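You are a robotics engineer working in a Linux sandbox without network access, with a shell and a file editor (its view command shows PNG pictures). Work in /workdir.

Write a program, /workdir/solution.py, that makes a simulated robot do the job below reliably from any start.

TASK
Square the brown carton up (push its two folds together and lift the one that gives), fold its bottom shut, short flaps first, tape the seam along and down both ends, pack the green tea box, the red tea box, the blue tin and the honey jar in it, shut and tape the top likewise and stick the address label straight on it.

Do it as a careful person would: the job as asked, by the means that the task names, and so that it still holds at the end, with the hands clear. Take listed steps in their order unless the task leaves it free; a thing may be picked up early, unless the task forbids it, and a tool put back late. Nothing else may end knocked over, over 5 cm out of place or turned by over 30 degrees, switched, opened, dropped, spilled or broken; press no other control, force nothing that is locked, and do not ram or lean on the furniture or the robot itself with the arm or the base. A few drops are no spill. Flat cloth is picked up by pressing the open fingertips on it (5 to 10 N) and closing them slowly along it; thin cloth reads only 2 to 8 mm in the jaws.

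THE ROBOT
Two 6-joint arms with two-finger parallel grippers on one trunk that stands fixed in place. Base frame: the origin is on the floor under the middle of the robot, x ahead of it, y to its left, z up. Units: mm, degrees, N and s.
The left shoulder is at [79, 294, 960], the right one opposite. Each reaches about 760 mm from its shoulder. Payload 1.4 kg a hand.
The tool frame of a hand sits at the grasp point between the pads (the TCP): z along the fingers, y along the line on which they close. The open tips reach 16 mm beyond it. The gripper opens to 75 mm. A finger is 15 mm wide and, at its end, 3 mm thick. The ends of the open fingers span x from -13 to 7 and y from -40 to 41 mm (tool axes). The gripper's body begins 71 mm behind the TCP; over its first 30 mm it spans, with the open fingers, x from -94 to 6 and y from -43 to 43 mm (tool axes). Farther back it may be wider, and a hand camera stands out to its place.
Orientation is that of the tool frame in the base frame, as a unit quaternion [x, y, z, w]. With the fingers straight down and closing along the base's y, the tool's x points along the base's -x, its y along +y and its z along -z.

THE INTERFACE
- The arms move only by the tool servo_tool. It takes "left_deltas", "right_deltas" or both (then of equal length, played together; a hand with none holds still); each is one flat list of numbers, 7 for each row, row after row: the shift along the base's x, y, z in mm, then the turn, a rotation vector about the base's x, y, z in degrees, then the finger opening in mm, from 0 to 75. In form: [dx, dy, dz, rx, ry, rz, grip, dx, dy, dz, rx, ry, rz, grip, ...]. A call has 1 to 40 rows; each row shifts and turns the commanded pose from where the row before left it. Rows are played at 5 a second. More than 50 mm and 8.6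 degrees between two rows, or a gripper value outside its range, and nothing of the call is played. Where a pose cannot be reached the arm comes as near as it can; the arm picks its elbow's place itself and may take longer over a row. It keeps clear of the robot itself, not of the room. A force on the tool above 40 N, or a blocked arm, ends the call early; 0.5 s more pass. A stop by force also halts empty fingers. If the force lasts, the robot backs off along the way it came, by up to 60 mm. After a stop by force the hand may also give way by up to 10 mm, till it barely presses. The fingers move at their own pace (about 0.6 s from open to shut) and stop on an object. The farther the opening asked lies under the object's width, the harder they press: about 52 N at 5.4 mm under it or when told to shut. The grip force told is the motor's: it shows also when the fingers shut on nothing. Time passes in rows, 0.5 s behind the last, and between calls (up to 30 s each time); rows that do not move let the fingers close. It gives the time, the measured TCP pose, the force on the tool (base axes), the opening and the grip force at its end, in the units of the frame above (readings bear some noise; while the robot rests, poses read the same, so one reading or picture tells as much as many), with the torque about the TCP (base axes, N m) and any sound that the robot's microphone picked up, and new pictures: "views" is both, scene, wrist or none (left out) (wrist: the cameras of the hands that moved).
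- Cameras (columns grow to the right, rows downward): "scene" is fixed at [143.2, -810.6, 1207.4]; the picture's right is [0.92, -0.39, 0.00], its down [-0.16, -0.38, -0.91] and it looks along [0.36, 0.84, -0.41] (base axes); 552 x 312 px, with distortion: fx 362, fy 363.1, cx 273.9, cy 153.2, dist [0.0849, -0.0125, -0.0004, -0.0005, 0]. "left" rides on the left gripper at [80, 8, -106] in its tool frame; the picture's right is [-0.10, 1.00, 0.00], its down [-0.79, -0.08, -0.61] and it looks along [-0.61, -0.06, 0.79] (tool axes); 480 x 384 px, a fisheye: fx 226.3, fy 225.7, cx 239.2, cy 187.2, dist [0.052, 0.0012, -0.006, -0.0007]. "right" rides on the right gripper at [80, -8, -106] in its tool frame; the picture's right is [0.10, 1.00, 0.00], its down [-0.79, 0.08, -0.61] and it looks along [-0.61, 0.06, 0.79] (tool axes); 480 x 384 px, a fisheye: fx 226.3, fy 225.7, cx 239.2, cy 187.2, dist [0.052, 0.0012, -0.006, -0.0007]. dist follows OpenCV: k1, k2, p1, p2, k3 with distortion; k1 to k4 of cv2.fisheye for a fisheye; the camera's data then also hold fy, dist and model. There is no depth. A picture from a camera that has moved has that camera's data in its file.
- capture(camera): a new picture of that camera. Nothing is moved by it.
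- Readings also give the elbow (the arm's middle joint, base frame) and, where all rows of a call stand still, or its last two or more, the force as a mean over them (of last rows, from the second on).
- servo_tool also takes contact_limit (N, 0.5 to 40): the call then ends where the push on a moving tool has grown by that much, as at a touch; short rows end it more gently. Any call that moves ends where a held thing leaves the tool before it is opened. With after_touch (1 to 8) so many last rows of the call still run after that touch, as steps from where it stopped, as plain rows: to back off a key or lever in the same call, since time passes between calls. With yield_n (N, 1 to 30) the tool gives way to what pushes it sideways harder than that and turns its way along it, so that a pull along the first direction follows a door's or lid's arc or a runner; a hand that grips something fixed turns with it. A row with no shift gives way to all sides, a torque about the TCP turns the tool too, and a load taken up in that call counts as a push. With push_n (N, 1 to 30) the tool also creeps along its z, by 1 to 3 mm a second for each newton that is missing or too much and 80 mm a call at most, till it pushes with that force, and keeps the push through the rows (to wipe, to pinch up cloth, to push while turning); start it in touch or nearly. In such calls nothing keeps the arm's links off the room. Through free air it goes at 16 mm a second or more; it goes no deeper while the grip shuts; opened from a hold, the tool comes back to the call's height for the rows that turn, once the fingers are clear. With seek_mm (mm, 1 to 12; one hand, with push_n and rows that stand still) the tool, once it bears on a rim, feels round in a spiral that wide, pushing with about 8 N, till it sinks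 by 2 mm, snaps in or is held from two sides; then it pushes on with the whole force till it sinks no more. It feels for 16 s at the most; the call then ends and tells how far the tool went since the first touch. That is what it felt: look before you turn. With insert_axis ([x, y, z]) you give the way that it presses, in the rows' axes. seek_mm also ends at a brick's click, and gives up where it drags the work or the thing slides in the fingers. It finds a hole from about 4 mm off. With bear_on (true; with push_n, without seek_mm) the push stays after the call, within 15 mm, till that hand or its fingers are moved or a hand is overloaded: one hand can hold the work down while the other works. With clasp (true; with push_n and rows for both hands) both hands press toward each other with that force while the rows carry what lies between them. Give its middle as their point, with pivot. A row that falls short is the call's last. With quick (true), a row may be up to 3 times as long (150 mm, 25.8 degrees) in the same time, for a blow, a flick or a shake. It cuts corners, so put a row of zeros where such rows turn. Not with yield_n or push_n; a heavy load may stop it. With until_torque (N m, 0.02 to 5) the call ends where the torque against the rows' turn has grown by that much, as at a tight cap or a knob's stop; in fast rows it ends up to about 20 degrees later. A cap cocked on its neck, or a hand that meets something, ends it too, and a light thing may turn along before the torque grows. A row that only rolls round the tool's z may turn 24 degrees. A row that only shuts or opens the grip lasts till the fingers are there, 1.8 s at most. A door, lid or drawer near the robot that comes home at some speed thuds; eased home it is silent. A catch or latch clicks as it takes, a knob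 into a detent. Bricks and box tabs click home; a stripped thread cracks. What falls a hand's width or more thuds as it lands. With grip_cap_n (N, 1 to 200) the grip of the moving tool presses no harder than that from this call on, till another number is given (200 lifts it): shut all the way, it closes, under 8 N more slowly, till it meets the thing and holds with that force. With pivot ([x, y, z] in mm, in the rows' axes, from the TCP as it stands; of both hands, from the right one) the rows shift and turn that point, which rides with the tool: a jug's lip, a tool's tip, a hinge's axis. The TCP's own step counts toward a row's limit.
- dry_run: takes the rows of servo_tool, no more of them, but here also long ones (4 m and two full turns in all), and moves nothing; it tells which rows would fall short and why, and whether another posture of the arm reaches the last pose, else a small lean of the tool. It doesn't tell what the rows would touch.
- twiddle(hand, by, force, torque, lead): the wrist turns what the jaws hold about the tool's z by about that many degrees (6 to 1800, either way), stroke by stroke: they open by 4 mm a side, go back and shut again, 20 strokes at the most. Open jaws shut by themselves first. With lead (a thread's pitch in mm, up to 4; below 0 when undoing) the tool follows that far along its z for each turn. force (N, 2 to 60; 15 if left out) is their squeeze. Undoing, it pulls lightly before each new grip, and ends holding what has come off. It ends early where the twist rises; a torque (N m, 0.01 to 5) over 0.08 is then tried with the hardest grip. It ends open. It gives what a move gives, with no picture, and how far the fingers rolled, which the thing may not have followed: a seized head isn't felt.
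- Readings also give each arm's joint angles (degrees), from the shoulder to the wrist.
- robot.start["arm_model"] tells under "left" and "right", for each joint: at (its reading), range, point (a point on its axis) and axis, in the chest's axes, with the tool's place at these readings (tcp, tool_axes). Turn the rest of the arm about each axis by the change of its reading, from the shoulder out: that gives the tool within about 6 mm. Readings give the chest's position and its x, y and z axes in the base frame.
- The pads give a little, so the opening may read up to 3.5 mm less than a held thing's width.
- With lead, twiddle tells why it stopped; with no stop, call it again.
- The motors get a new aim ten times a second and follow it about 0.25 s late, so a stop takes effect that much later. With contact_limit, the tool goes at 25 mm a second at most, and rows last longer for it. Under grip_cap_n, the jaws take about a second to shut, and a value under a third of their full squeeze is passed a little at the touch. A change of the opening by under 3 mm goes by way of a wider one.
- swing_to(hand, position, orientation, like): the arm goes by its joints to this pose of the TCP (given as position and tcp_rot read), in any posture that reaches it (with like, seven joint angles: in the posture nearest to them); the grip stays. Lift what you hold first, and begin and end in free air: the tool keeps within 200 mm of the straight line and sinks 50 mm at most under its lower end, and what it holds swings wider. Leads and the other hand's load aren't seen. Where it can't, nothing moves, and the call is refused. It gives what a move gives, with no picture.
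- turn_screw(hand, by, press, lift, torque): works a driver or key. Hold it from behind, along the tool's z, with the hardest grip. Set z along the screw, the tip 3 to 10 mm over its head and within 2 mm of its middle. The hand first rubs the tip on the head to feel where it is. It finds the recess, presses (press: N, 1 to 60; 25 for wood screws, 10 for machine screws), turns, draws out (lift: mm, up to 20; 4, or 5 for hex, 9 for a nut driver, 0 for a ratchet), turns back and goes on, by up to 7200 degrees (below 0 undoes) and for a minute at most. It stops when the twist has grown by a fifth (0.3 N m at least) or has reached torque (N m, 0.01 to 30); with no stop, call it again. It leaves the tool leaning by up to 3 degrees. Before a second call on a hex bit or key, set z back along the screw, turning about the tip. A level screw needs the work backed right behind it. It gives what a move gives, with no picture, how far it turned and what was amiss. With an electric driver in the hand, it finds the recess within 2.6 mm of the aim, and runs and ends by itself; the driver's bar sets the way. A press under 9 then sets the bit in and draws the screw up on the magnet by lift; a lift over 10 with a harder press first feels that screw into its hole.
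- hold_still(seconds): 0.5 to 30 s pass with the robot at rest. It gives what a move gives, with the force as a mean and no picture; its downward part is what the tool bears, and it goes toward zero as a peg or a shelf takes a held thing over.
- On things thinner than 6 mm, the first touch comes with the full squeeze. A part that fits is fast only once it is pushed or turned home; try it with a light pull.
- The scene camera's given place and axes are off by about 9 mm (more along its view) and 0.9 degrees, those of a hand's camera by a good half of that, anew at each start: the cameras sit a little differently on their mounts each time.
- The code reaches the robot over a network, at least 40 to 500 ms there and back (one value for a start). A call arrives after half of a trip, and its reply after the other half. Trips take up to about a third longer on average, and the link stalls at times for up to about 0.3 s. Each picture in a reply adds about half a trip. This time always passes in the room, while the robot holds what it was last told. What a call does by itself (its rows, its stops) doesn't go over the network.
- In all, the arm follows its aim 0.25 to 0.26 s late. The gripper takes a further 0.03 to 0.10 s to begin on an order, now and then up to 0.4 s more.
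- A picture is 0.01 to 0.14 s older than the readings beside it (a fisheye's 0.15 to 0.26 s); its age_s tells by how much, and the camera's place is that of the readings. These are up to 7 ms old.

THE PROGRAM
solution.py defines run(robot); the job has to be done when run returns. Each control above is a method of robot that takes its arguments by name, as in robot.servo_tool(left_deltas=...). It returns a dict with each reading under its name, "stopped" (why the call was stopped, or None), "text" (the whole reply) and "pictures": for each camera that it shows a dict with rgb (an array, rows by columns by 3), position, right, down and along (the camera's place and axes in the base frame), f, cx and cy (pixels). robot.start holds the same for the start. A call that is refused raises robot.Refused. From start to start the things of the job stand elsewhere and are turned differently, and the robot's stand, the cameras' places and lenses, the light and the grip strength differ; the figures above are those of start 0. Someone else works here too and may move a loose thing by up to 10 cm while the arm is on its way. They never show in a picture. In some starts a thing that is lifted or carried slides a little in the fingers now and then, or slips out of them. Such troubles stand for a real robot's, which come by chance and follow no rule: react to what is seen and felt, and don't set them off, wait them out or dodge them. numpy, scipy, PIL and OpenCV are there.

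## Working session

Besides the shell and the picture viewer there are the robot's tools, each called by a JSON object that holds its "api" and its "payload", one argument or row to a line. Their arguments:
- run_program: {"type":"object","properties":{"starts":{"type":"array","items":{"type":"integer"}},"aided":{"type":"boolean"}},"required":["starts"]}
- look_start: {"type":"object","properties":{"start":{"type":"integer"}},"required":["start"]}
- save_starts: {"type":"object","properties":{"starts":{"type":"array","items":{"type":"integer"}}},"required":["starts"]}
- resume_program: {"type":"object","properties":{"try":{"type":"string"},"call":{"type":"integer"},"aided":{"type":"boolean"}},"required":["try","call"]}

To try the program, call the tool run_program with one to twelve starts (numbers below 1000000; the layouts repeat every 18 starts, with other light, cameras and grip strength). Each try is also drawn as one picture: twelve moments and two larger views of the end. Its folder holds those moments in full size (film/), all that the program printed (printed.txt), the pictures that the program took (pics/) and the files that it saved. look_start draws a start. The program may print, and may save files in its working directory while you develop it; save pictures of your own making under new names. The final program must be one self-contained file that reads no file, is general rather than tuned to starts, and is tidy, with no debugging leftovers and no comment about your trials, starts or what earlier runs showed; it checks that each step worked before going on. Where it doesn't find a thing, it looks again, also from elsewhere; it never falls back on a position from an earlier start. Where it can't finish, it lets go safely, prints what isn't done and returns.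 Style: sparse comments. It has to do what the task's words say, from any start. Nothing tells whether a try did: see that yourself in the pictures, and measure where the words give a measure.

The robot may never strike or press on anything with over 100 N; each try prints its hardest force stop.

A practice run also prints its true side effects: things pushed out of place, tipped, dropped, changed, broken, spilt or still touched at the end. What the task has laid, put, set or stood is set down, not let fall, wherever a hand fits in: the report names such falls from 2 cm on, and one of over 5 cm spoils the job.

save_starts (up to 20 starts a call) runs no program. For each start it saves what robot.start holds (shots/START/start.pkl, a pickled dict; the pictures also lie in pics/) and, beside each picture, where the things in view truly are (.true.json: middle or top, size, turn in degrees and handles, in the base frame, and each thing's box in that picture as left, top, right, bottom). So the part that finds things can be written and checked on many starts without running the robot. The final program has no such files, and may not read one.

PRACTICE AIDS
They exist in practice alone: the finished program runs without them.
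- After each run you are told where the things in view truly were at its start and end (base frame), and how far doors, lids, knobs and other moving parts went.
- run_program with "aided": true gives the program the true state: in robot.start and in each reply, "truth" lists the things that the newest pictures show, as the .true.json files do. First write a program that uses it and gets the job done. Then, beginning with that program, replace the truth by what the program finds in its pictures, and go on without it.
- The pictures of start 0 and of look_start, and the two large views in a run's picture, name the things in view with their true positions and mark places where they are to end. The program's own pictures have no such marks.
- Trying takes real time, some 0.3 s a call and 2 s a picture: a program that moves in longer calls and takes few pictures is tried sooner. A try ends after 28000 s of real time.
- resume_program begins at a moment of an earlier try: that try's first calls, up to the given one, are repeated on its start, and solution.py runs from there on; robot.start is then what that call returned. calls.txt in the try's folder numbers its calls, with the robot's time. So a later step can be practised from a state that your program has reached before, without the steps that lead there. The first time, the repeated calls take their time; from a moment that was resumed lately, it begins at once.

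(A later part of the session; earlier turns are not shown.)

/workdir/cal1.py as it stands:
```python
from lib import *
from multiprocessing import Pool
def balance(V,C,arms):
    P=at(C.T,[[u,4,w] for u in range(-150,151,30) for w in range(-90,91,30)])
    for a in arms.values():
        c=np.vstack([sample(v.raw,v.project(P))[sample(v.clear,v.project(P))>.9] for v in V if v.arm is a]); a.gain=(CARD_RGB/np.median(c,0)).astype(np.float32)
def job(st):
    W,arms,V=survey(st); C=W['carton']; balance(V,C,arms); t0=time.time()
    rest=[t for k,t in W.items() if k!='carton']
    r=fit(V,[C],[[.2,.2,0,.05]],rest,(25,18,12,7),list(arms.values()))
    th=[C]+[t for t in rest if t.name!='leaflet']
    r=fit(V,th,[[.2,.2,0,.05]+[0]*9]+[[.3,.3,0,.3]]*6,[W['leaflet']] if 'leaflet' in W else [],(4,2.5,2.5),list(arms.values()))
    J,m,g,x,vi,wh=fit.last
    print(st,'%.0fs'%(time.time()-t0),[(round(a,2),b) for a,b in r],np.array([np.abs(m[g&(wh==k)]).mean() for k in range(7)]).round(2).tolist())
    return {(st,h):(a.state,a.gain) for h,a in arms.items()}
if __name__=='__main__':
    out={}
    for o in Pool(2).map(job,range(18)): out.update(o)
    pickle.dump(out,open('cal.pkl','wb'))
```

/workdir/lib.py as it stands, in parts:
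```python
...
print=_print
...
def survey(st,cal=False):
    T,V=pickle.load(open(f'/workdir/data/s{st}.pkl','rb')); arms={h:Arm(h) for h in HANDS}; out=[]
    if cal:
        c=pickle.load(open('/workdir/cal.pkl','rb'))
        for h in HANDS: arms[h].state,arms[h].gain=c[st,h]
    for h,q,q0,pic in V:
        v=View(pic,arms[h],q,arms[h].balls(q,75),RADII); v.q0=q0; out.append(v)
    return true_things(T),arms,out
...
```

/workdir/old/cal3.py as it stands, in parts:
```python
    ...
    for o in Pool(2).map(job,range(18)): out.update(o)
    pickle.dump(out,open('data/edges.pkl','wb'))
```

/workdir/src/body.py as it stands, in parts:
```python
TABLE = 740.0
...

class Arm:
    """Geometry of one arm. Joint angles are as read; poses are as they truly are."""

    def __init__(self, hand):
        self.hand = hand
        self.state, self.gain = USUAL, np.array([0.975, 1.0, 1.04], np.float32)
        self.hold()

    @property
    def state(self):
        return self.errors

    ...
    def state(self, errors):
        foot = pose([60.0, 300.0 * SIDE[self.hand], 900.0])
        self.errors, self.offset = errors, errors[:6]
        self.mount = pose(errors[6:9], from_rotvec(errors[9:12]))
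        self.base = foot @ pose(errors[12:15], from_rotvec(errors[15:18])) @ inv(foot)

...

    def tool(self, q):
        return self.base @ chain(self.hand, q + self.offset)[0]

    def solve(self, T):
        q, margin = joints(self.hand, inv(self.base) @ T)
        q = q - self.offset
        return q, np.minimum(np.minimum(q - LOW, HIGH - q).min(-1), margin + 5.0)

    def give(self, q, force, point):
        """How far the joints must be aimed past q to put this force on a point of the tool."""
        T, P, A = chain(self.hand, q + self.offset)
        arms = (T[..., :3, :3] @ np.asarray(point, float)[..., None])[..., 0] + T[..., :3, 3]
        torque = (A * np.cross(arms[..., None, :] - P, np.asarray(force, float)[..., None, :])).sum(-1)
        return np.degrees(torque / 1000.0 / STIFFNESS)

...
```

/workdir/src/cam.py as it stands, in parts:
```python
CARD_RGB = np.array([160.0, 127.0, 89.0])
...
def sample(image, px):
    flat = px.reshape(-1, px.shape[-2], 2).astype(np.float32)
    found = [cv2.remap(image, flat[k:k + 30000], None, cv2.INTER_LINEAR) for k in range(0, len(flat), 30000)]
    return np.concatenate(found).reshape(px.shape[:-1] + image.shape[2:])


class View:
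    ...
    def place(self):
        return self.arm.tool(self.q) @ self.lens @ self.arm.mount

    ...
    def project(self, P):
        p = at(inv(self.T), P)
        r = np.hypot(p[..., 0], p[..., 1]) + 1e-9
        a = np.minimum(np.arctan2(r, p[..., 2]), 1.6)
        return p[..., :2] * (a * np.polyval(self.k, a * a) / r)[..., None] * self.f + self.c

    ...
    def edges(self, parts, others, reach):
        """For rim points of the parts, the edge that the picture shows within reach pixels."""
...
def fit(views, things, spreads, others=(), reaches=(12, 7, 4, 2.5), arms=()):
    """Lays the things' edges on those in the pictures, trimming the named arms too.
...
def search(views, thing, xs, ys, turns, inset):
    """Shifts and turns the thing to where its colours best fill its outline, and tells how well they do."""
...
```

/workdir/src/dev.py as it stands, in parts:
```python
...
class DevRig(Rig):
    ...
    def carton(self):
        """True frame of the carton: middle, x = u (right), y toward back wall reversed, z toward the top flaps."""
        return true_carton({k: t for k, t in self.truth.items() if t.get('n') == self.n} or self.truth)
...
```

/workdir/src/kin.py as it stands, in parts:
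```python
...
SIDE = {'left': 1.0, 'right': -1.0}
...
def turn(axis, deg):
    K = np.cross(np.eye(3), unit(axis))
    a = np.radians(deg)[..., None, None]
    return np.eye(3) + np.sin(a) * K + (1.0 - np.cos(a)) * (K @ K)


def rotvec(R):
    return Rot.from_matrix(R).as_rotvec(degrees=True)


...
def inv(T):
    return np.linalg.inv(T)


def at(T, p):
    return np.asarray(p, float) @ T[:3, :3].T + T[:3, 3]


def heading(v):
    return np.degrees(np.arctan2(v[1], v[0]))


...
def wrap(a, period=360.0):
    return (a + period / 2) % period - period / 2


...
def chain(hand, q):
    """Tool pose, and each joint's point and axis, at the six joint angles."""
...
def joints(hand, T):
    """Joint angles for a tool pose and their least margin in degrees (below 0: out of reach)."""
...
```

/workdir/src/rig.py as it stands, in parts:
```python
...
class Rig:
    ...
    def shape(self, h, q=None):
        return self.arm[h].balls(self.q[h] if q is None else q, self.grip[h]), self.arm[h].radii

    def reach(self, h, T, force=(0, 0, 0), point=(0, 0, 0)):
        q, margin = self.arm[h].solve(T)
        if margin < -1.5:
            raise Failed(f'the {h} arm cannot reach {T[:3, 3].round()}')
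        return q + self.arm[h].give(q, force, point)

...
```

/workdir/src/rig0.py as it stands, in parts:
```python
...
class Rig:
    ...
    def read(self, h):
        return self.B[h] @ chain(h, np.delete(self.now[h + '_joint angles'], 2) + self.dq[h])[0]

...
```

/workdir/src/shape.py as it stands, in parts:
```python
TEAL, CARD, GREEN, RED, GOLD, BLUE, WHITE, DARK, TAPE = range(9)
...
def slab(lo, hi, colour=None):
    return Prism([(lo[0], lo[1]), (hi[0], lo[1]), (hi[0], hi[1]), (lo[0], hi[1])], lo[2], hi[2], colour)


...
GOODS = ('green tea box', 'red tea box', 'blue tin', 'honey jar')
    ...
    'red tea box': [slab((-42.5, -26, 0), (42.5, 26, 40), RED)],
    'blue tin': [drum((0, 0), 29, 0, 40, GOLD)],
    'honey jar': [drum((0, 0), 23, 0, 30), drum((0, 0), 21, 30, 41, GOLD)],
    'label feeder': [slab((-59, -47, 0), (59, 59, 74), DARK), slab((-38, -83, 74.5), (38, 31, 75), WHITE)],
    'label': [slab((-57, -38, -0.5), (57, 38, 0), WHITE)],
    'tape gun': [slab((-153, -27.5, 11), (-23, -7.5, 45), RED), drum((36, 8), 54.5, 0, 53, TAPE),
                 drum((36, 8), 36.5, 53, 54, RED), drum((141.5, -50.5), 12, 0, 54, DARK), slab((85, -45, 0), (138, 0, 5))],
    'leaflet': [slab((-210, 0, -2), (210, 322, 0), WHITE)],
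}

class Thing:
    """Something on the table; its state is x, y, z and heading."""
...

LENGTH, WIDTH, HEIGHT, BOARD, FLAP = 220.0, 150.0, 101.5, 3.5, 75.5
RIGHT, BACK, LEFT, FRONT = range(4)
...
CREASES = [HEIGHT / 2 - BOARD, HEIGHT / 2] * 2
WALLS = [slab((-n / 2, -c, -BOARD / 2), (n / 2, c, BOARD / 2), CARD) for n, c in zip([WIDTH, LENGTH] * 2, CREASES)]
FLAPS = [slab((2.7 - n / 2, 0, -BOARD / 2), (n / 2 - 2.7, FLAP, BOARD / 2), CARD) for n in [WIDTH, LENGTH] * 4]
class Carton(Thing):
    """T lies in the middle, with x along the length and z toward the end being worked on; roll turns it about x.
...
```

View /workdir/v/a.png

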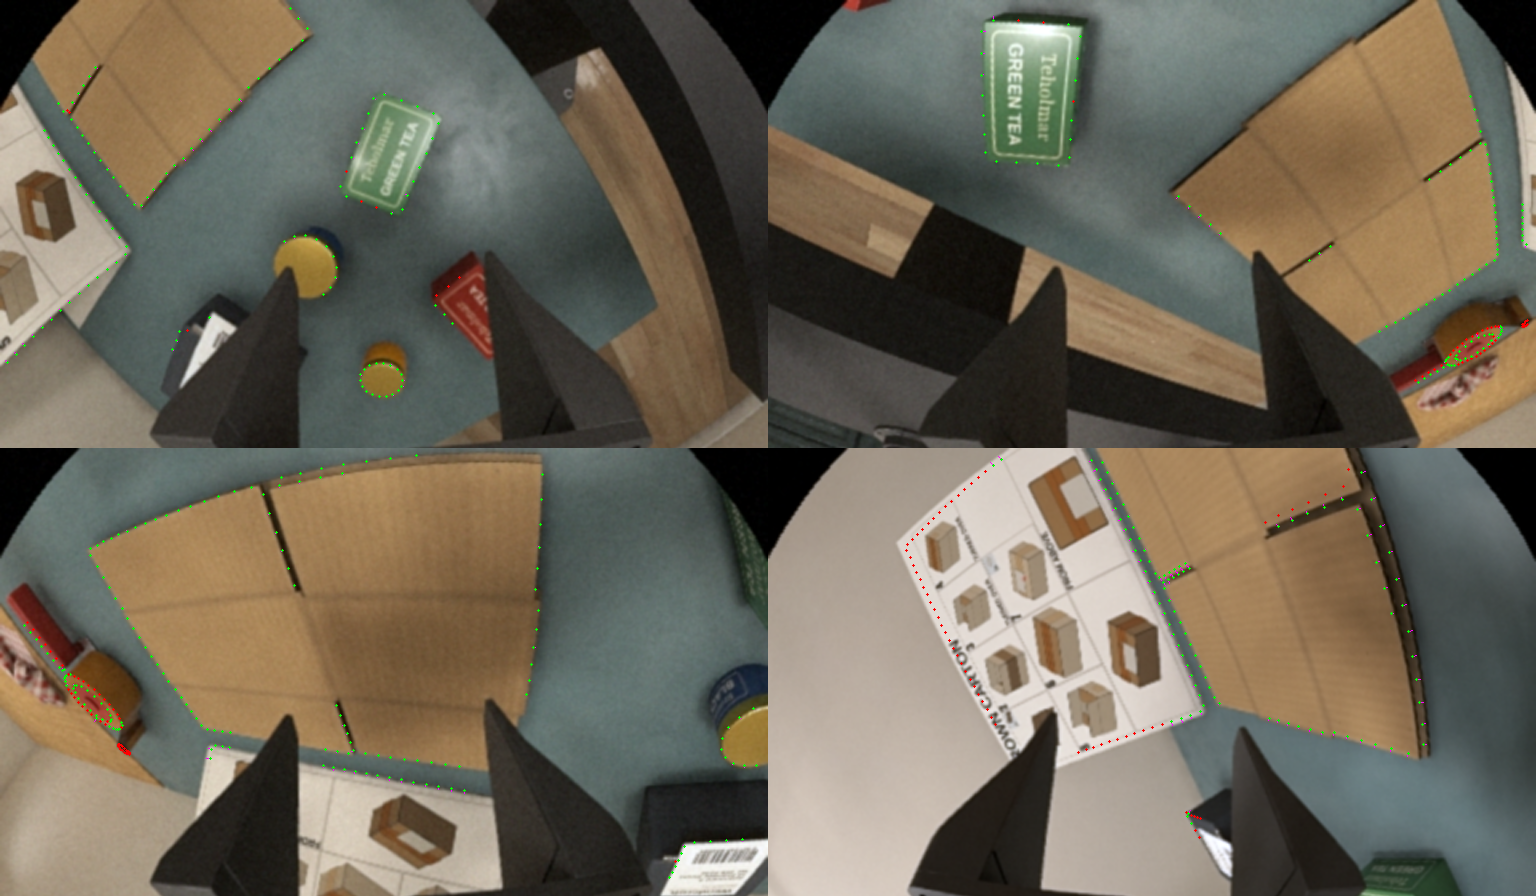

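```bash
cd /workdir && cat > cal2.py <<'E'
from lib import *
import lib
from multiprocessing import Pool
def job(st):
    W,arms,V=survey(st,True); th=[t for k,t in W.items() if k!='leaflet']; ot=[W['leaflet']] if 'leaflet' in W else []; out=[]
    parts=[p for t in th for p in t.parts()]; own=np.array([list(SHAPES).index(t.name) if t.name in SHAPES else 9 for t in th for p in t.parts()]); sub=np.array([k for t in th for k,p in enumerate(t.parts())])
    for v in V:
        a0=v.arm; best=None
        for rs in ((5,3,2.5),(20,14,9,6,4,2.5,2.5)):
            v.arm=copy.copy(a0); lib.USUAL=a0.state.copy(); lib.DOUBT=np.r_[.3,.3,.3,1.5,1.5,1.5,2,2,2,np.zeros(9)]; v.T=v.place()
            r=fit([v],th,[[.3,.3]]*7,ot,rs,[v.arm]); n=sum(b for a,b in r)
            if best is None or n>best[0]: best=(n,v.T.copy(),len(fit.last[1]))
        v.T=best[1]; P,m,n,part,ok=v.edges(parts,[p for t in ot for p in t.parts()],2.5); P,m,n,part=P[ok],m[ok],n[ok],part[ok]; px=v.project(P)
        sl=((v.project(P+np.eye(3)[:,None])-px)*n).sum(-1).T
        out.append(dict(st=st,h=a0.hand,q=v.q,q0=v.q0,T=v.T,lens=v.lens,P=P,sl=sl,miss=((px-m)*n).sum(1),px=px-v.c,n=n,share=best[0]/(best[2]+3),own=own[part],sub=sub[part],loc=np.array([at(inv(parts[k][0]),p) for k,p in zip(part,P)]),R=np.array([parts[k][0][:3,:3] for k in part])))
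    return out
if __name__=='__main__':
    out=sum(Pool(2).map(job,range(18)),[]); pickle.dump(out,open('data/edges.pkl','wb'))
    for e in out:
        if e['st']==1: 
            q=joints(e['h'],e['T']@inv(e['lens']))[0]; print(e['h'][0],e['q'].round(),len(e['P']),round(e['share'],2),np.abs(e['miss']).mean().round(2),q-e['q'])
E
OMP_NUM_THREADS=1 python cal2.py 2>&1 | tail -32 | sed 's/\. / /g; s/  */ /g'
```

```text
l [30 14 95 72 90 30.] 153 0.77 0.3 [ 1 -2 2.4 -4.4 -0.1 -0.1]
r [20 18 89 73 90 20.] 174 0.88 0.28 [ 1.2 -1.7 1.5 -0.9 0.4 -4.1]
l [ 16 51 43 72 79 112.] 86 0.79 0.5 [ 0.2 -5.5 10.7 -8.9 0.6 -0.8]
l [ 0 47 46 81 86 107.] 44 0.75 0.37 [-0.3 -5.4 10 -8.5 0.1 -1.7]
l [-10 12 102 73 78 65.] 75 0.85 0.4 [-1 -2.6 3.3 -4.6 -0.3 -2.4]
l [25 27 81 75 76 80.] 94 0.89 0.41 [ 0.7 -2.7 4.1 -5.7 0.3 -0.3]
l [ 49 40 68 71 77 -85.] 103 0.68 0.37 [ 1.8 -1.4 2.7 -4.2 0.7 0.6]
l [ 46 43 75 45 47 -98.] 93 0.65 0.42 [ 1.9 -2.1 3.4 -5.1 1.6 0.2]
l [ 26 38 124 -51 16 -101.] 63 0.64 0.33 [ 1.5 -2.1 3.4 -3.7 2 -2 ]
l [ 19 25 146 -69 22 -100.] 141 0.6 0.44 [ 2.1 -2.4 3.2 -3.3 2.5 -2.1]
l [ 23 -12 139 -10 47 -68.] 127 0.61 0.45 [ 2 -2.9 1.3 -1.7 2.2 -0.5]
l [ 50 2 132 -17 84 7.] 92 0.56 0.37 [ 2.3 -1.1 0.3 -2.5 2.1 -0.7]
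l [ 20 25 142 -53 42 96.] 118 0.64 0.39 [ 1.1 -0.7 1.9 -5.9 1.5 -0.2]
l [ 52 14 126 -25 71 84.] 134 0.73 0.35 [ 1.7 -0.5 0.8 -4.2 2.3 -0.9]
l [48 61 41 58 84 44.] 145 0.73 0.27 [ 1 -2.6 5.6 -6.8 0.8 -0.3]
l [10 50 69 74 53 14.] 179 0.63 0.48 [ 0.6 -3.2 6 -7.5 -0.2 -0.1]
r [-17 40 66 72 111 -69.] 125 0.91 0.47 [-0.1 -2.3 3.1 -1.8 0.2 -5.1]
r [ 16 46 55 69 106 -89.] 102 0.97 0.13 [ 0.1 -1.8 2.5 -1.7 0.3 -5.2]
r [ 37 25 85 74 103 -66.] 133 0.87 0.35 [ 0.1 -1.1 1 -1.1 0.5 -5.1]
r [ 37 49 73 79 139 11.] 116 0.89 0.26 [ 1.2 -1.2 1.9 -1 -0.3 -4.1]
r [35 45 63 78 97 53.] 183 0.82 0.31 [ 1.5 -0.9 1.2 -1.3 0.4 -3.9]
r [ 36 10 132 3 134 99.] 78 0.93 0.31 [ 2 0.5 -0.7 0.8 1.6 -3.3]
r [ 51 5 145 -2 147 -9.] 78 0.88 0.3 [ 1.4 -0.5 0.9 0.5 1.3 -3.3]
r [ 41 4 141 35 118 -101.] 74 0.87 0.26 [ 0.4 -1 -0.4 0.4 0.5 -5 ]
r [-18 47 58 78 60 -88.] 112 0.78 0.32 [-0.4 -1.6 3.5 -2.4 -0 -6.2]
r [-32 -3 140 9 30 -97.] 69 0.69 0.24 [-0.8 0.2 1.1 -1.2 -0.6 -6.1]
r [-49 28 124 66 25 -33.] 126 0.71 0.39 [-0.7 -0.8 1.9 0.7 0.6 -8.6]
r [-26 -23 121 70 32 3.] 206 0.85 0.34 [-0.5 -2.1 1 0.9 -0.1 -5.9]
r [-37 39 90 80 67 -20.] 163 0.77 0.4 [-0.3 -2 3 -2 -0.1 -5.8]
```

```bash
cd /workdir && cat > cal3.py <<'E'
from lib import *
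np.set_printoptions(precision=2)
E=[e for e in pickle.load(open('data/edges.pkl','rb')) if len(e['P'])>50 and e['share']>.55]
def torque(h,q):
    T,p,a=chain(h,q)
    ms=[(1.5,(p[1]+p[2])/2,1),(1.0,(p[2]+p[3])/2,2),(0.5,p[3],3),(0.4,p[4],4),(0.7,at(T,[-44,0,-100]),5),(.1,at(T,[70,0,-110]),5)]
    return np.array([sum(np.cross(c-p[j],[0,0,-9.81*m])@a[j] for m,c,k in ms if k>=j) for j in range(6)])/1000
def jac(e):
    h,q,P,sl=e['h'],e['q'],e['P'],e['sl']; T,p,a=chain(h,q); s=SIDE[h]; R=turn(Z,-s*q[0])
    rot=lambda ax,o:-(sl*np.cross(ax,P-o)).sum(1)/57.3
    Jq=np.array([rot(a[j],p[j]) for j in range(6)]).T; tq=torque(h,q); C=T@e['lens']; r=np.radians(q)
    Rs=[np.eye(3),R,R@turn(Y,q[1]),R@turn(Y,q[1]+q[2]-13.76),R@turn(Y,q[1:4].sum())]; Rs.append(Rs[4]@turn(X,-s*(q[4]-90)))
    G={'dq':Jq,'sag':Jq*tq,'lash':Jq*np.tanh(tq/.03),'dir':Jq*np.sign(q-e['q0']),'gain':Jq*(r-np.radians([10,20,100,30,90,0])),'sin':Jq*np.sin(r),'cos':Jq*np.cos(r),'sin2':Jq*np.sin(2*r),'cos2':Jq*np.cos(2*r)}
    for j,Rj in enumerate(Rs):
        G['t%d'%j]=-sl@Rj*[1,s,1]; G['r%d'%j]=np.array([rot(Rj[:,i],p[j]) for i in range(3)]).T*[s,1,s]
    G['mt']=-sl@T[:3,:3]; G['mr']=np.array([rot(C[:3,i],C[:3,3]) for i in range(3)]).T
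    rad=(e['px']*e['n']).sum(1); G['lens']=np.c_[rad/100,e['n'],rad*(e['px']**2).sum(1)/226**2/100]
    D=e['T']@inv(C); w=rotvec(D[:3,:3]); y=rot(w,(C+e['T'])[:3,3]/2)-sl@(e['T']-C)[:3,3]-e['miss']
    return G,y,Jq
S={}
for e in E:
    G,y,Jq=jac(e); J=np.c_[np.hstack(list(G.values())),y]; w=1/(1+(e['miss']/.6)**2); N=np.c_[Jq*.03,G['mt']*.3,G['mr']*.05]
    A=(J.T*w)@J; B=(N.T*w)@J; A-=B.T@np.linalg.solve((N.T*w)@N+np.eye(12),B); k=(e['st'],e['h']); S[k]=S.get(k,0)+A
names=[g for g in G for _ in range(G[g].shape[1])]; H=np.array([a[:-1,:-1] for a in S.values()]); b=np.array([a[:-1,-1] for a in S.values()])
def em(use,mean):
    sc=np.array([(3. if g[0]=='t' or g=='mt' else .5) for g in names]); var=sc**2*np.array([g in use for g in names])+1e-10; vm=sc**2*np.array([g in mean for g in names])+1e-10
    for it in range(150):
        C=np.linalg.inv(H+np.diag(1/var)); Hm=(H-H@C@H).sum(0); bm=(b-np.einsum('kij,kj->ki',H@C,b)).sum(0); Cm=np.linalg.inv(Hm+np.diag(1/vm)); mu=Cm@bm
        bb=b-H@mu; x=np.einsum('kij,kj->ki',C,bb); var=np.maximum((x**2).sum(0)/np.maximum((1-np.einsum('kii->ki',C)/var).sum(0),1e-12),1e-10); vm=np.maximum(mu**2/np.maximum(3*(1-np.diag(Cm)/vm),1e-12),1e-10)
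        var[[g not in use for g in names]]=1e-10; vm[[g not in mean for g in names]]=1e-10
    ll=(.5*(bb*x).sum()+b.sum(0)@mu-.5*mu@H.sum(0)@mu-.5*np.linalg.slogdet(np.eye(len(var))+H*var)[1].sum()-.5*sum(a[-1,-1] for a in S.values()))/36
    print('ll',ll.round(1))
    for g in G:
        m=np.array(names)==g
        if (np.abs(mu[m])+var[m]**.5).max()>.02: print(' ',g,mu[m] if np.abs(mu[m]).max()>.01 else '','sd',var[m]**.5)
if __name__=='__main__': em(list(G),list(G))
E
python cal3.py | sed 's/\. / /g; s/  */ /g'
```

```text
ll -138.5
 dq [-0 0.15 0 0 -0 -0 ] sd [0.24 0.13 0.16 1.65 0.71 1.44]
 sag [0 0.05 0 0.65 0.62 0 ] sd [0 0 0 0 0 0.]
 lash [0 0.15 0 0.05 0 0 ] sd [0 0.13 0.16 0 0 0.02]
 dir [-0.08 -0.01 0 -0.02 0.02 -0.03] sd [0.02 0 0 0 0 0 ]
 gain [-0.3 -0 0.15 0 0 -0 ] sd [0 0 0 0.04 0 0 ]
 sin [-0 -0 -0 0.33 -0 0 ] sd [0 0 0 0.01 0 0 ]
 cos [-0 0 -0 -0.18 -0 0.04] sd [0 0 0 0.08 0 0 ]
 sin2 [ 0.18 -0 0 0 0.05 0 ] sd [0 0 0 0 0 0.]
 cos2 [-0.07 -0 0.01 0 0 0 ] sd [0 0 0 0 0 0.]
 t0 [ 0 -0 -0.26] sd [10.49 2.32 1.06]
 r0 [-0 -0.92 0 ] sd [0.11 0.29 0.24]
 t1 [ 0 -0 -0.26] sd [0 0 1.06]
 r1 [-0.04 0.15 0 ] sd [0 0.13 0.12]
 t2 [-0 -0 -0.29] sd [0.39 0 0.38]
 r2 sd [0.04 0.16 0 ]
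 t3 [ 0 -0 -0.46] sd [0.28 0 0.27]
 r3 [-0 0 0.04] sd [0.02 1.65 0 ]
 t4 [ 0.32 -0 -0.49] sd [0 0 0.]
 r4 [ 0 -0 -0.04] sd [0.71 0 0 ]
 t5 [ 0.32 0.1 -0 ] sd [0 0 3.26]
 r5 sd [0.71 0 1.44]
 mt [-0 0.63 -0 ] sd [4.32 3.07 3.26]
 mr sd [0.29 0.45 0.12]
 lens [-0.09 -0.25 -0.22 0 ] sd [0.03 0 0 0.04]
```

```bash
cd /workdir && sed -i "s/^if __name__.*/    return mu,x/" cal3.py && cat > t.py <<'E'
from cal3 import *
mu,x=em(['dq','t0','r0','mt','mr'],['dq','t0','r0','sag','lens','dir'])
m=np.isin(names,['t0','r0']); K=list(S)
np.set_printoptions(precision=1)
for st in range(0,18,2): print(st,(x+mu)[K.index((st,'left'))][m],(x+mu)[K.index((st,'right'))][m])
mu,x=em(['dq','t0','r0','mt','mr'],['dq','t0','r0','lens'])
E
python t.py | sed 's/\. / /g; s/  */ /g'
```

```text
ll -145.7
 dq [-0 0.1 0.01 0 -0 -0 ] sd [0.26 0.23 0.3 2.34 1.23 2.03]
 sag [ 0 0.05 0.03 0.5 0.76 -0.24] sd [0 0 0 0 0 0.]
 dir [-0.08 -0.01 -0 -0.04 0.01 -0.02] sd [0 0 0 0 0 0.]
 t0 [ 0 0 -1.33] sd [10.5 2.28 1.47]
 r0 [-0.05 -0.96 0 ] sd [0.12 0.28 0.26]
 mt sd [4.33 3.31 4.64]
 mr sd [0.3 0.46 0.02]
 lens [-0.02 -0.2 -0 0 ] sd [0 0 0 0.]
0 [ 2.5 -0.2 -1.5 -0 -1 -0.1] [ 9.2 0.2 -3.2 -0.2 -1 0.2]
2 [-1.5 0 -2.4 0 -1.1 -0.1] [-0.5 1.3 -1.1 -0.1 -1.6 0.2]
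4 [-15.3 -3.4 -0 -0.1 -0.8 -0.1] [-9.9 2.3 -0.7 -0 -1.3 0.4]
6 [10.9 5.1 -2.5 -0 -1.2 0.2] [11 0.2 -2.4 -0.2 -1.1 -0.2]
8 [-15.7 1 -1.3 -0.1 -1.3 0.3] [-3.4 1.8 -2.2 0.1 -1.5 0.3]
10 [10.9 -3.3 -2.6 0 -0.9 -0.1] [-3.2 0.5 -1 -0 -0.8 -0 ]
12 [ 7.5 -0.6 -2.3 -0.1 -0.8 0 ] [ 7.9 -1.6 -3 -0 -0.7 -0.1]
14 [15.4 -0.9 -2 -0 -1 0.1] [10.2 0.6 -2.7 -0 -0.8 -0 ]
16 [ 7.1 3 -0.1 0 -1.3 -0 ] [ 9.1 -0 -2.1 0.1 -1.1 0.2]
ll -183.5
 dq [-0 0.7 0.2 0 -0 -0 ] sd [0.3 0.3 0.3 2.3 1.2 2 ]
 t0 [ 0 0 -0.5] sd [10.4 2.3 1.8]
 r0 [-0 -0.8 0 ] sd [0.1 0.4 0.3]
 mt sd [4.3 3.3 4.7]
 mr sd [0.3 0.5 0 ]
 lens [-0.3 -0.2 -0.6 0 ] sd [0 0 0 0.]
```

```bash
cd /workdir && python - <<'E'
s=open('src/body.py').read()
s=s.replace("""    def tool(self, q):
        return self.base @ chain(self.hand, q + self.offset)[0]
""","""    def sag(self, q):
        \"\"\"What the gears give, unread, under the hand and its load.\"\"\"
        return 0.1 * (self.give(q, -11.0 * Z, (-35, 0, -122)) + self.give(q, -self.weight * Z, self.centre))

    def tool(self, q):
        return self.base @ chain(self.hand, q + self.offset + self.sag(q))[0]
""")
a=s.index("USUAL = "); b=s.index("\n\nclass Arm")
s=s[:a]+"""USUAL = np.r_[0, 0.15, np.zeros(12), -1.3, 0, -0.95, 0]
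DOUBT = np.r_[0.25, 0.25, 0.3, 2.3, 1.3, 2.1, 4.3, 3.5, 4.6, 0.35, 0.45, 0.3, 10.0, 2.3, 1.5, 0.13, 0.3, 0.2]
"""+s[b:]
open('src/body.py','w').write(s)
s=open('src/rig.py').read()
s=s.replace("return q + self.arm[h].give(q, force, point)","return q + self.arm[h].give(q, force, point) - self.arm[h].sag(q)")
open('src/rig.py','w').write(s)
E
export OMP_NUM_THREADS=1; python cal1.py > /tmp/o 2>&1; tail -3 /tmp/o
cat > t.py <<'E'
from lib import *
D={}
for st in range(18):
    W,arms,V=survey(st,True); th=list(W.values()); parts=[p for t in th for p in t.parts()]; tag=[(t.name,k) for t in th for k,p in enumerate(t.parts())]
    for v in V:
        P,m,n,part,ok=v.edges(parts,[],4); px=v.project(P); sl=((v.project(P+np.eye(3)[:,None])-px)*n).sum(-1).T; miss=((m-px)*n).sum(1)
        for i in np.flatnonzero(ok):
            T,pr=parts[part[i]]; j=np.linalg.norm((at(inv(T),P[i])-pr.rim)[:,:2],axis=1).argmin(); o=pr.out[j]; e=int(round(heading(o)/90))%4
            D.setdefault(tag[part[i]],[]).append([*(np.eye(4)[e]*(sl[i]@T[:3,:3]@o)),sl[i]@Z,miss[i]])
for k,a in sorted(D.items()):
    a=np.array(a); x=np.zeros(5)
    for s in (2,1,.7,.5,.5,.5): w=1/(1+((a[:,:5]@x-a[:,5])/s)**2); x=np.linalg.solve((a[:,:5].T*w)@a[:,:5]+np.eye(5)*3,(a[:,:5].T*w)@a[:,5])
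    print(k,len(a),x,np.median(abs(a[:,:5]@x-a[:,5])).round(2))
E
python t.py | sed 's/\. / /g; s/  */ /g'
```

```text
15 9s [(0.93, 1954), (0.62, 217), (0.8, 152), (0.84, 121), (0.93, 215), (0.62, 312), (0.47, 503)] [0.47, 0.66, 0.44, 0.74, 0.56, 0.6, 0.7]
16 8s [(0.89, 1814), (0.69, 273), (0.88, 205), (0.92, 200), (0.91, 217), (0.67, 322), (0.46, 483)] [0.45, 0.62, 0.51, 0.62, 0.5, 0.52, 0.7]
17 9s [(0.93, 1840), (0.72, 191), (0.92, 109), (0.85, 148), (0.85, 155), (0.59, 214), (0.51, 573)] [0.51, 0.68, 0.47, 0.79, 0.58, 0.49, 0.64]
('blue tin', 0) 3290 [-0.2 -0.6 -0.8 -0.5 -0.8] 0.45
('carton', 1) 8157 [ 0.3 0.4 -0.5 0 -0 ] 0.32
('carton', 2) 5053 [ 0.1 0.3 -0.5 0 0.5] 0.43
('carton', 3) 1856 [ 0 0.1 0 0 -0.7] 0.49
('carton', 5) 7336 [-0.6 0.4 0.3 0 -0 ] 0.34
('carton', 6) 5128 [-0.4 0.5 0.1 0 -0 ] 0.34
('carton', 7) 412 [0 0.2 0 0 0.2] 0.6
('carton', 9) 2402 [ 1.2 0 0 0 -0.7] 0.34
('carton', 10) 1829 [ 0 0 0.6 0 -0.4] 0.3
('green tea box', 0) 3322 [-0.2 -0.3 0.1 -0.2 -0.2] 0.54
('honey jar', 1) 2764 [ 0.6 0.4 0.3 0.6 -0.7] 0.43
('label feeder', 0) 2100 [ 0.6 0.4 1.3 2.4 -1 ] 0.45
('label feeder', 1) 4117 [0.4 1.3 1 0.3 0.3] 0.38
('leaflet', 0) 12279 [ 3.3 -3.4 0.5 4 7.2] 0.61
('red tea box', 0) 2973 [ 0.1 -0.1 0.2 0.2 -0.4] 0.35
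('tape gun', 0) 2525 [-0.6 0.7 -1 -0 -0.9] 0.45
('tape gun', 1) 3541 [-0.3 0.4 -1.4 -2.2 0.3] 0.46
('tape gun', 2) 3280 [ 0.4 0.8 0.2 -0.1 0.1] 0.64
('tape gun', 3) 1457 [ 0.3 0.6 0.7 0.1 -0 ] 0.66
```

```bash
cd /workdir && python - <<'E'
s=open('src/shape.py').read()
for a,b in [("29, 0, 40, GOLD","28.5, 0, 39.5, GOLD"),("21, 30, 41, GOLD","21.5, 30, 40.5, GOLD"),("(-59, -47, 0), (59, 59, 74)","(-60, -49, 0), (60, 59.5, 73.5)"),("(-38, -83, 74.5), (38, 31, 75)","(-38.5, -83.3, 74.5), (38.5, 32, 75)"),("3.5, 75.5","3.5, 75.8"),("2.7 - n","2.8 - n"),("2 - 2.7","2 - 2.8"),("slab((-n / 2, -c, -BOARD / 2), (n / 2, c,","slab((-n / 2 - 1, -c, -BOARD / 2), (n / 2 + 1, c,"),("54.5, 0, 53, TAPE","54, 0, 53, TAPE"),("(210, 322, 0), WHITE)],","(210, 322, 0), WHITE)],\n    'table': [slab((0, -520, -30), (900, 200, 0), TEAL)],")]:
    assert a in s,a; s=s.replace(a,b)
open('src/shape.py','w').write(s)
s=open('src/cam.py').read()
s+='''

WHERE = {  # the hand that sees it best, the middle and half range of x, y and heading, and the search's grain
    'carton': ('right', (430, -240, -90), (230, 230, 45), 20),
    'table': ('left', (270, 0, 0), (170, 0, 10), 8),
    'leaflet': ('right', (630, -260, -90), (190, 230, 20), 16),
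    'tape gun': ('right', (510, -570, 10), (270, 230, 60), 11),
    'label feeder': ('left', (590, 90, -90), (280, 280, 50), 14),
    'green tea box': ('left', (480, 120, 0), (320, 330, 90), 13),
    'red tea box': ('left', (480, 120, 0), (320, 330, 90), 13),
    'blue tin': ('left', (480, 120, 0), (320, 330, 0), 5),
    'honey jar': ('left', (480, 120, 0), (320, 330, 0), 5),
}


def locate(views, thing, ranges):
    """Searches round where the thing is thought to be, coarsely and then finely."""
    grain = WHERE[thing.name][3]
    size = max(np.linalg.norm(at(T, prism.corners)[:, :2] - thing.state[:2], axis=1).max() for T, prism in thing.parts())
    steps = np.array([grain, grain, np.degrees(1.5 * grain / size)])
    for fineness in (1.0, 0.4):
        grid = [np.linspace(-r, r, 1 + 2 * int(np.ceil(r / s / fineness))) for r, s in zip(ranges, steps)]
        score = search(views, thing, *grid, max(4.0, 0.8 * fineness * grain))
        ranges = np.minimum(ranges, 1.6 * steps)
    return score


def slack(thing, shift=15.0, swing=6.0):
    return [shift, shift * (thing.name != 'table'), 0.0, swing * (thing.name not in GOODS[2:])]


def balance(views, carton):
    """Sets each camera's gains by the colour of the flat carton."""
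    P = at(carton.T, [(u, 4.0, w) for u in range(-140, 141, 20) for w in range(-80, 81, 20)])
    for arm in {view.arm for view in views}:
        rgb = np.vstack([sample(v.raw, v.project(P))[sample(v.clear, v.project(P)) > 0.9] for v in views if v.arm is arm])
        if len(rgb) > 30:
            arm.gain = np.float32(CARD_RGB / np.median(rgb, 0))
'''
open('src/cam.py','w').write(s)
E
cat > sv.py <<'E'
from lib import *
from multiprocessing import Pool
def job(st):
    W,arms,V=survey(st); t0=time.time(); A=list(arms.values())
    top=[V[k] for k in (0,1,2,3,4,5,16,17,18)]; th={}; sc={}
    C=Carton(*WHERE['carton'][1]); sc['carton']=locate(top,C,WHERE['carton'][2]); balance(V,C); th['carton']=C
    fit(top,[C],[slack(C)],(),(25,18,12,8),A); fit(V,[C],[slack(C)],(),(20,14,9,6,4),A); balance(V,C)
    for k,(h,(x,y,a),r,_) in WHERE.items():
        if k!='carton': th[k]=Thing(k,[x,y,TABLE,a]); sc[k]=locate([v for v in top if v.arm.hand==h or k in('table','leaflet')],th[k],r)
    use=[t for k,t in th.items() if k not in ('table','leaflet')]; big=[th['table'],th['leaflet']]
    r=fit(V,use,[slack(t) for t in use],big[1:],(7,4,2.5,2.5),A); r+=fit(V,big,[slack(t) for t in big],use,(10,6,4))
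    D=W['carton'].T@inv(C.T); s='%d %.0fs C%s'%(st,time.time()-t0,(C.state-W['carton'].state)[[0,1,3]])
    for k,t in th.items():
        if k in W and k!='carton':
            e=inv(W[k].T)@D@t.T; s+=' %s%.0f:%.1f'%(k[:2],sc[k]*10,np.hypot(*e[:2,3]))+('/%.1f'%wrap(heading(e[:3,0]),180) if k not in GOODS[2:] else '')
    print(s,th['table'].state[[0,3]].round(),''.join('%d'%(a*10) for a,b in r))
    return st,th,{h:(a.state,a.gain) for h,a in arms.items()}
if __name__=='__main__': pickle.dump(Pool(2).map(job,range(18)),open('data/found.pkl','wb'))
E
OMP_NUM_THREADS=1 python sv.py 2>&1 | tail -18 | sed 's/\. / /g; s/  */ /g' | sort -n
```

```text
0 30s C[-4.8 1.5 0.2] le4:2.5/-0.2 ta5:1.1/0.0 la6:1.8/0.3 gr6:0.1/0.4 re7:0.9/-0.0 bl6:0.3 ho6:1.8 [300 0.] 856588854
1 31s C[ 8.7 -2.6 -0.2] le4:3.8/-1.0 ta5:0.9/-0.2 la5:1.5/0.3 gr5:0.1/-0.2 re6:0.9/-0.1 bl6:0.7 ho6:2.0 [215 -0.] 936689835
2 26s C[2.4 1.4 0.3] le4:8.7/-0.6 ta5:2.5/-0.7 la5:0.4/0.0 gr5:0.5/-0.0 re5:0.5/0.5 bl6:0.4 ho6:0.1 [157 0.] 946679925
3 30s C[ 8.3 -0.1 -0.3] le4:2.6/-0.6 ta5:1.2/-0.0 la5:1.0/-0.3 gr6:1.0/-0.1 re5:1.5/-0.2 bl7:1.4 ho4:162.1 [314 -0.] 955789844
4 29s C[13.9 4.5 0.5] le4:3.9/-1.0 ta5:0.4/-0.3 la6:2.1/-0.1 gr5:0.4/0.3 re5:1.4/0.3 bl6:0.6 ho6:1.9 [168 1.] 946589834
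5 27s C[-11.9 -3.7 -0.3] le5:1.6/-0.5 ta5:1.6/-0.1 la6:3.1/0.1 gr5:0.6/-0.5 re6:2.0/-0.2 bl5:3.0 ho7:2.4 [244 -0.] 956587954
6 25s C[-11.9 -5.3 -0.5] le4:3.1/0.0 ta5:1.6/-0.4 la6:2.9/-0.1 gr5:0.3/-0.0 re6:1.3/-0.2 bl7:1.5 ho6:0.8 [195 -0.] 856789934
7 27s C[-2.8 -2.9 -0.1] le4:2.5/-1.2 ta4:0.7/0.1 la6:2.1/0.0 gr5:0.7/0.2 re5:0.5/-0.5 bl7:1.1 ho6:0.6 [253 -0.] 946679944
8 25s C[ 9.6 -1.1 -0.2] ta4:1.8/-0.0 la5:2.5/0.3 gr5:1.9/0.2 re5:0.6/-0.1 bl6:1.7 ho6:2.1 [365 -0.] 746678925
9 25s C[-2.7 2.4 0.3] le3:3.9/-0.3 ta5:3.4/-1.1 la5:0.9/0.4 gr5:1.5/0.2 re6:0.4/-0.5 bl5:0.9 ho5:0.2 [151 0.] 947688934
10 26s C[-2.7 1.9 0.1] le4:4.6/-0.6 ta5:1.8/-0.5 la5:1.3/0.3 gr6:1.2/0.6 re5:1.0/-0.1 bl7:0.7 ho6:2.0 [153 0.] 947579925
11 25s C[ 2.2 -2.3 -0.4] le3:10.6/-1.5 ta4:2.3/0.1 la5:0.8/-0.4 gr5:2.0/-1.0 re5:1.9/-0.3 bl6:1.2 ho5:1.7 [360 -1.] 947699955
12 25s C[-8 -1.8 -0.2] le4:3.9/-1.0 ta5:2.0/-0.2 la5:1.5/0.7 gr6:0.5/0.2 re5:1.2/-0.4 bl7:0.4 ho6:1.6 [432 4.] 846779805
13 24s C[-0.2 3.1 0.4] le3:0.4/-3.8 ta5:1.6/-0.1 la5:2.9/-0.3 gr5:1.0/-0.3 re6:1.0/0.6 bl7:1.5 ho6:0.6 [304 0.] 956579854
14 26s C[-11.7 -0.8 -0.1] le4:2.3/-0.4 ta5:1.6/0.1 la5:4.5/0.6 gr5:1.5/0.6 re6:1.5/0.2 bl7:2.1 ho6:3.7 [294 -0.] 955778854
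15 24s C[-3.3 1.1 0.1] le4:3.1/-1.7 ta4:1.8/-0.3 la5:1.8/-0.9 gr6:0.9/-0.0 re6:2.0/0.1 bl6:2.2 ho6:0.6 [252 -0.] 946688945
16 24s C[-6.6 -0.1 0.3] le4:6.6/-1.3 ta4:1.7/-0.4 la5:1.4/0.1 gr4:0.3/0.7 re5:0.6/-0.3 bl6:0.7 ho5:0.4 [297 0.] 846689846
17 25s C[-11.2 -0.4 -0.1] le3:3.9/-1.5 ta5:1.7/-0.1 la5:1.8/0.2 gr5:0.1/0.1 re5:1.4/-1.1 bl6:1.2 ho6:0.7 [245 -0.] 956799844
```

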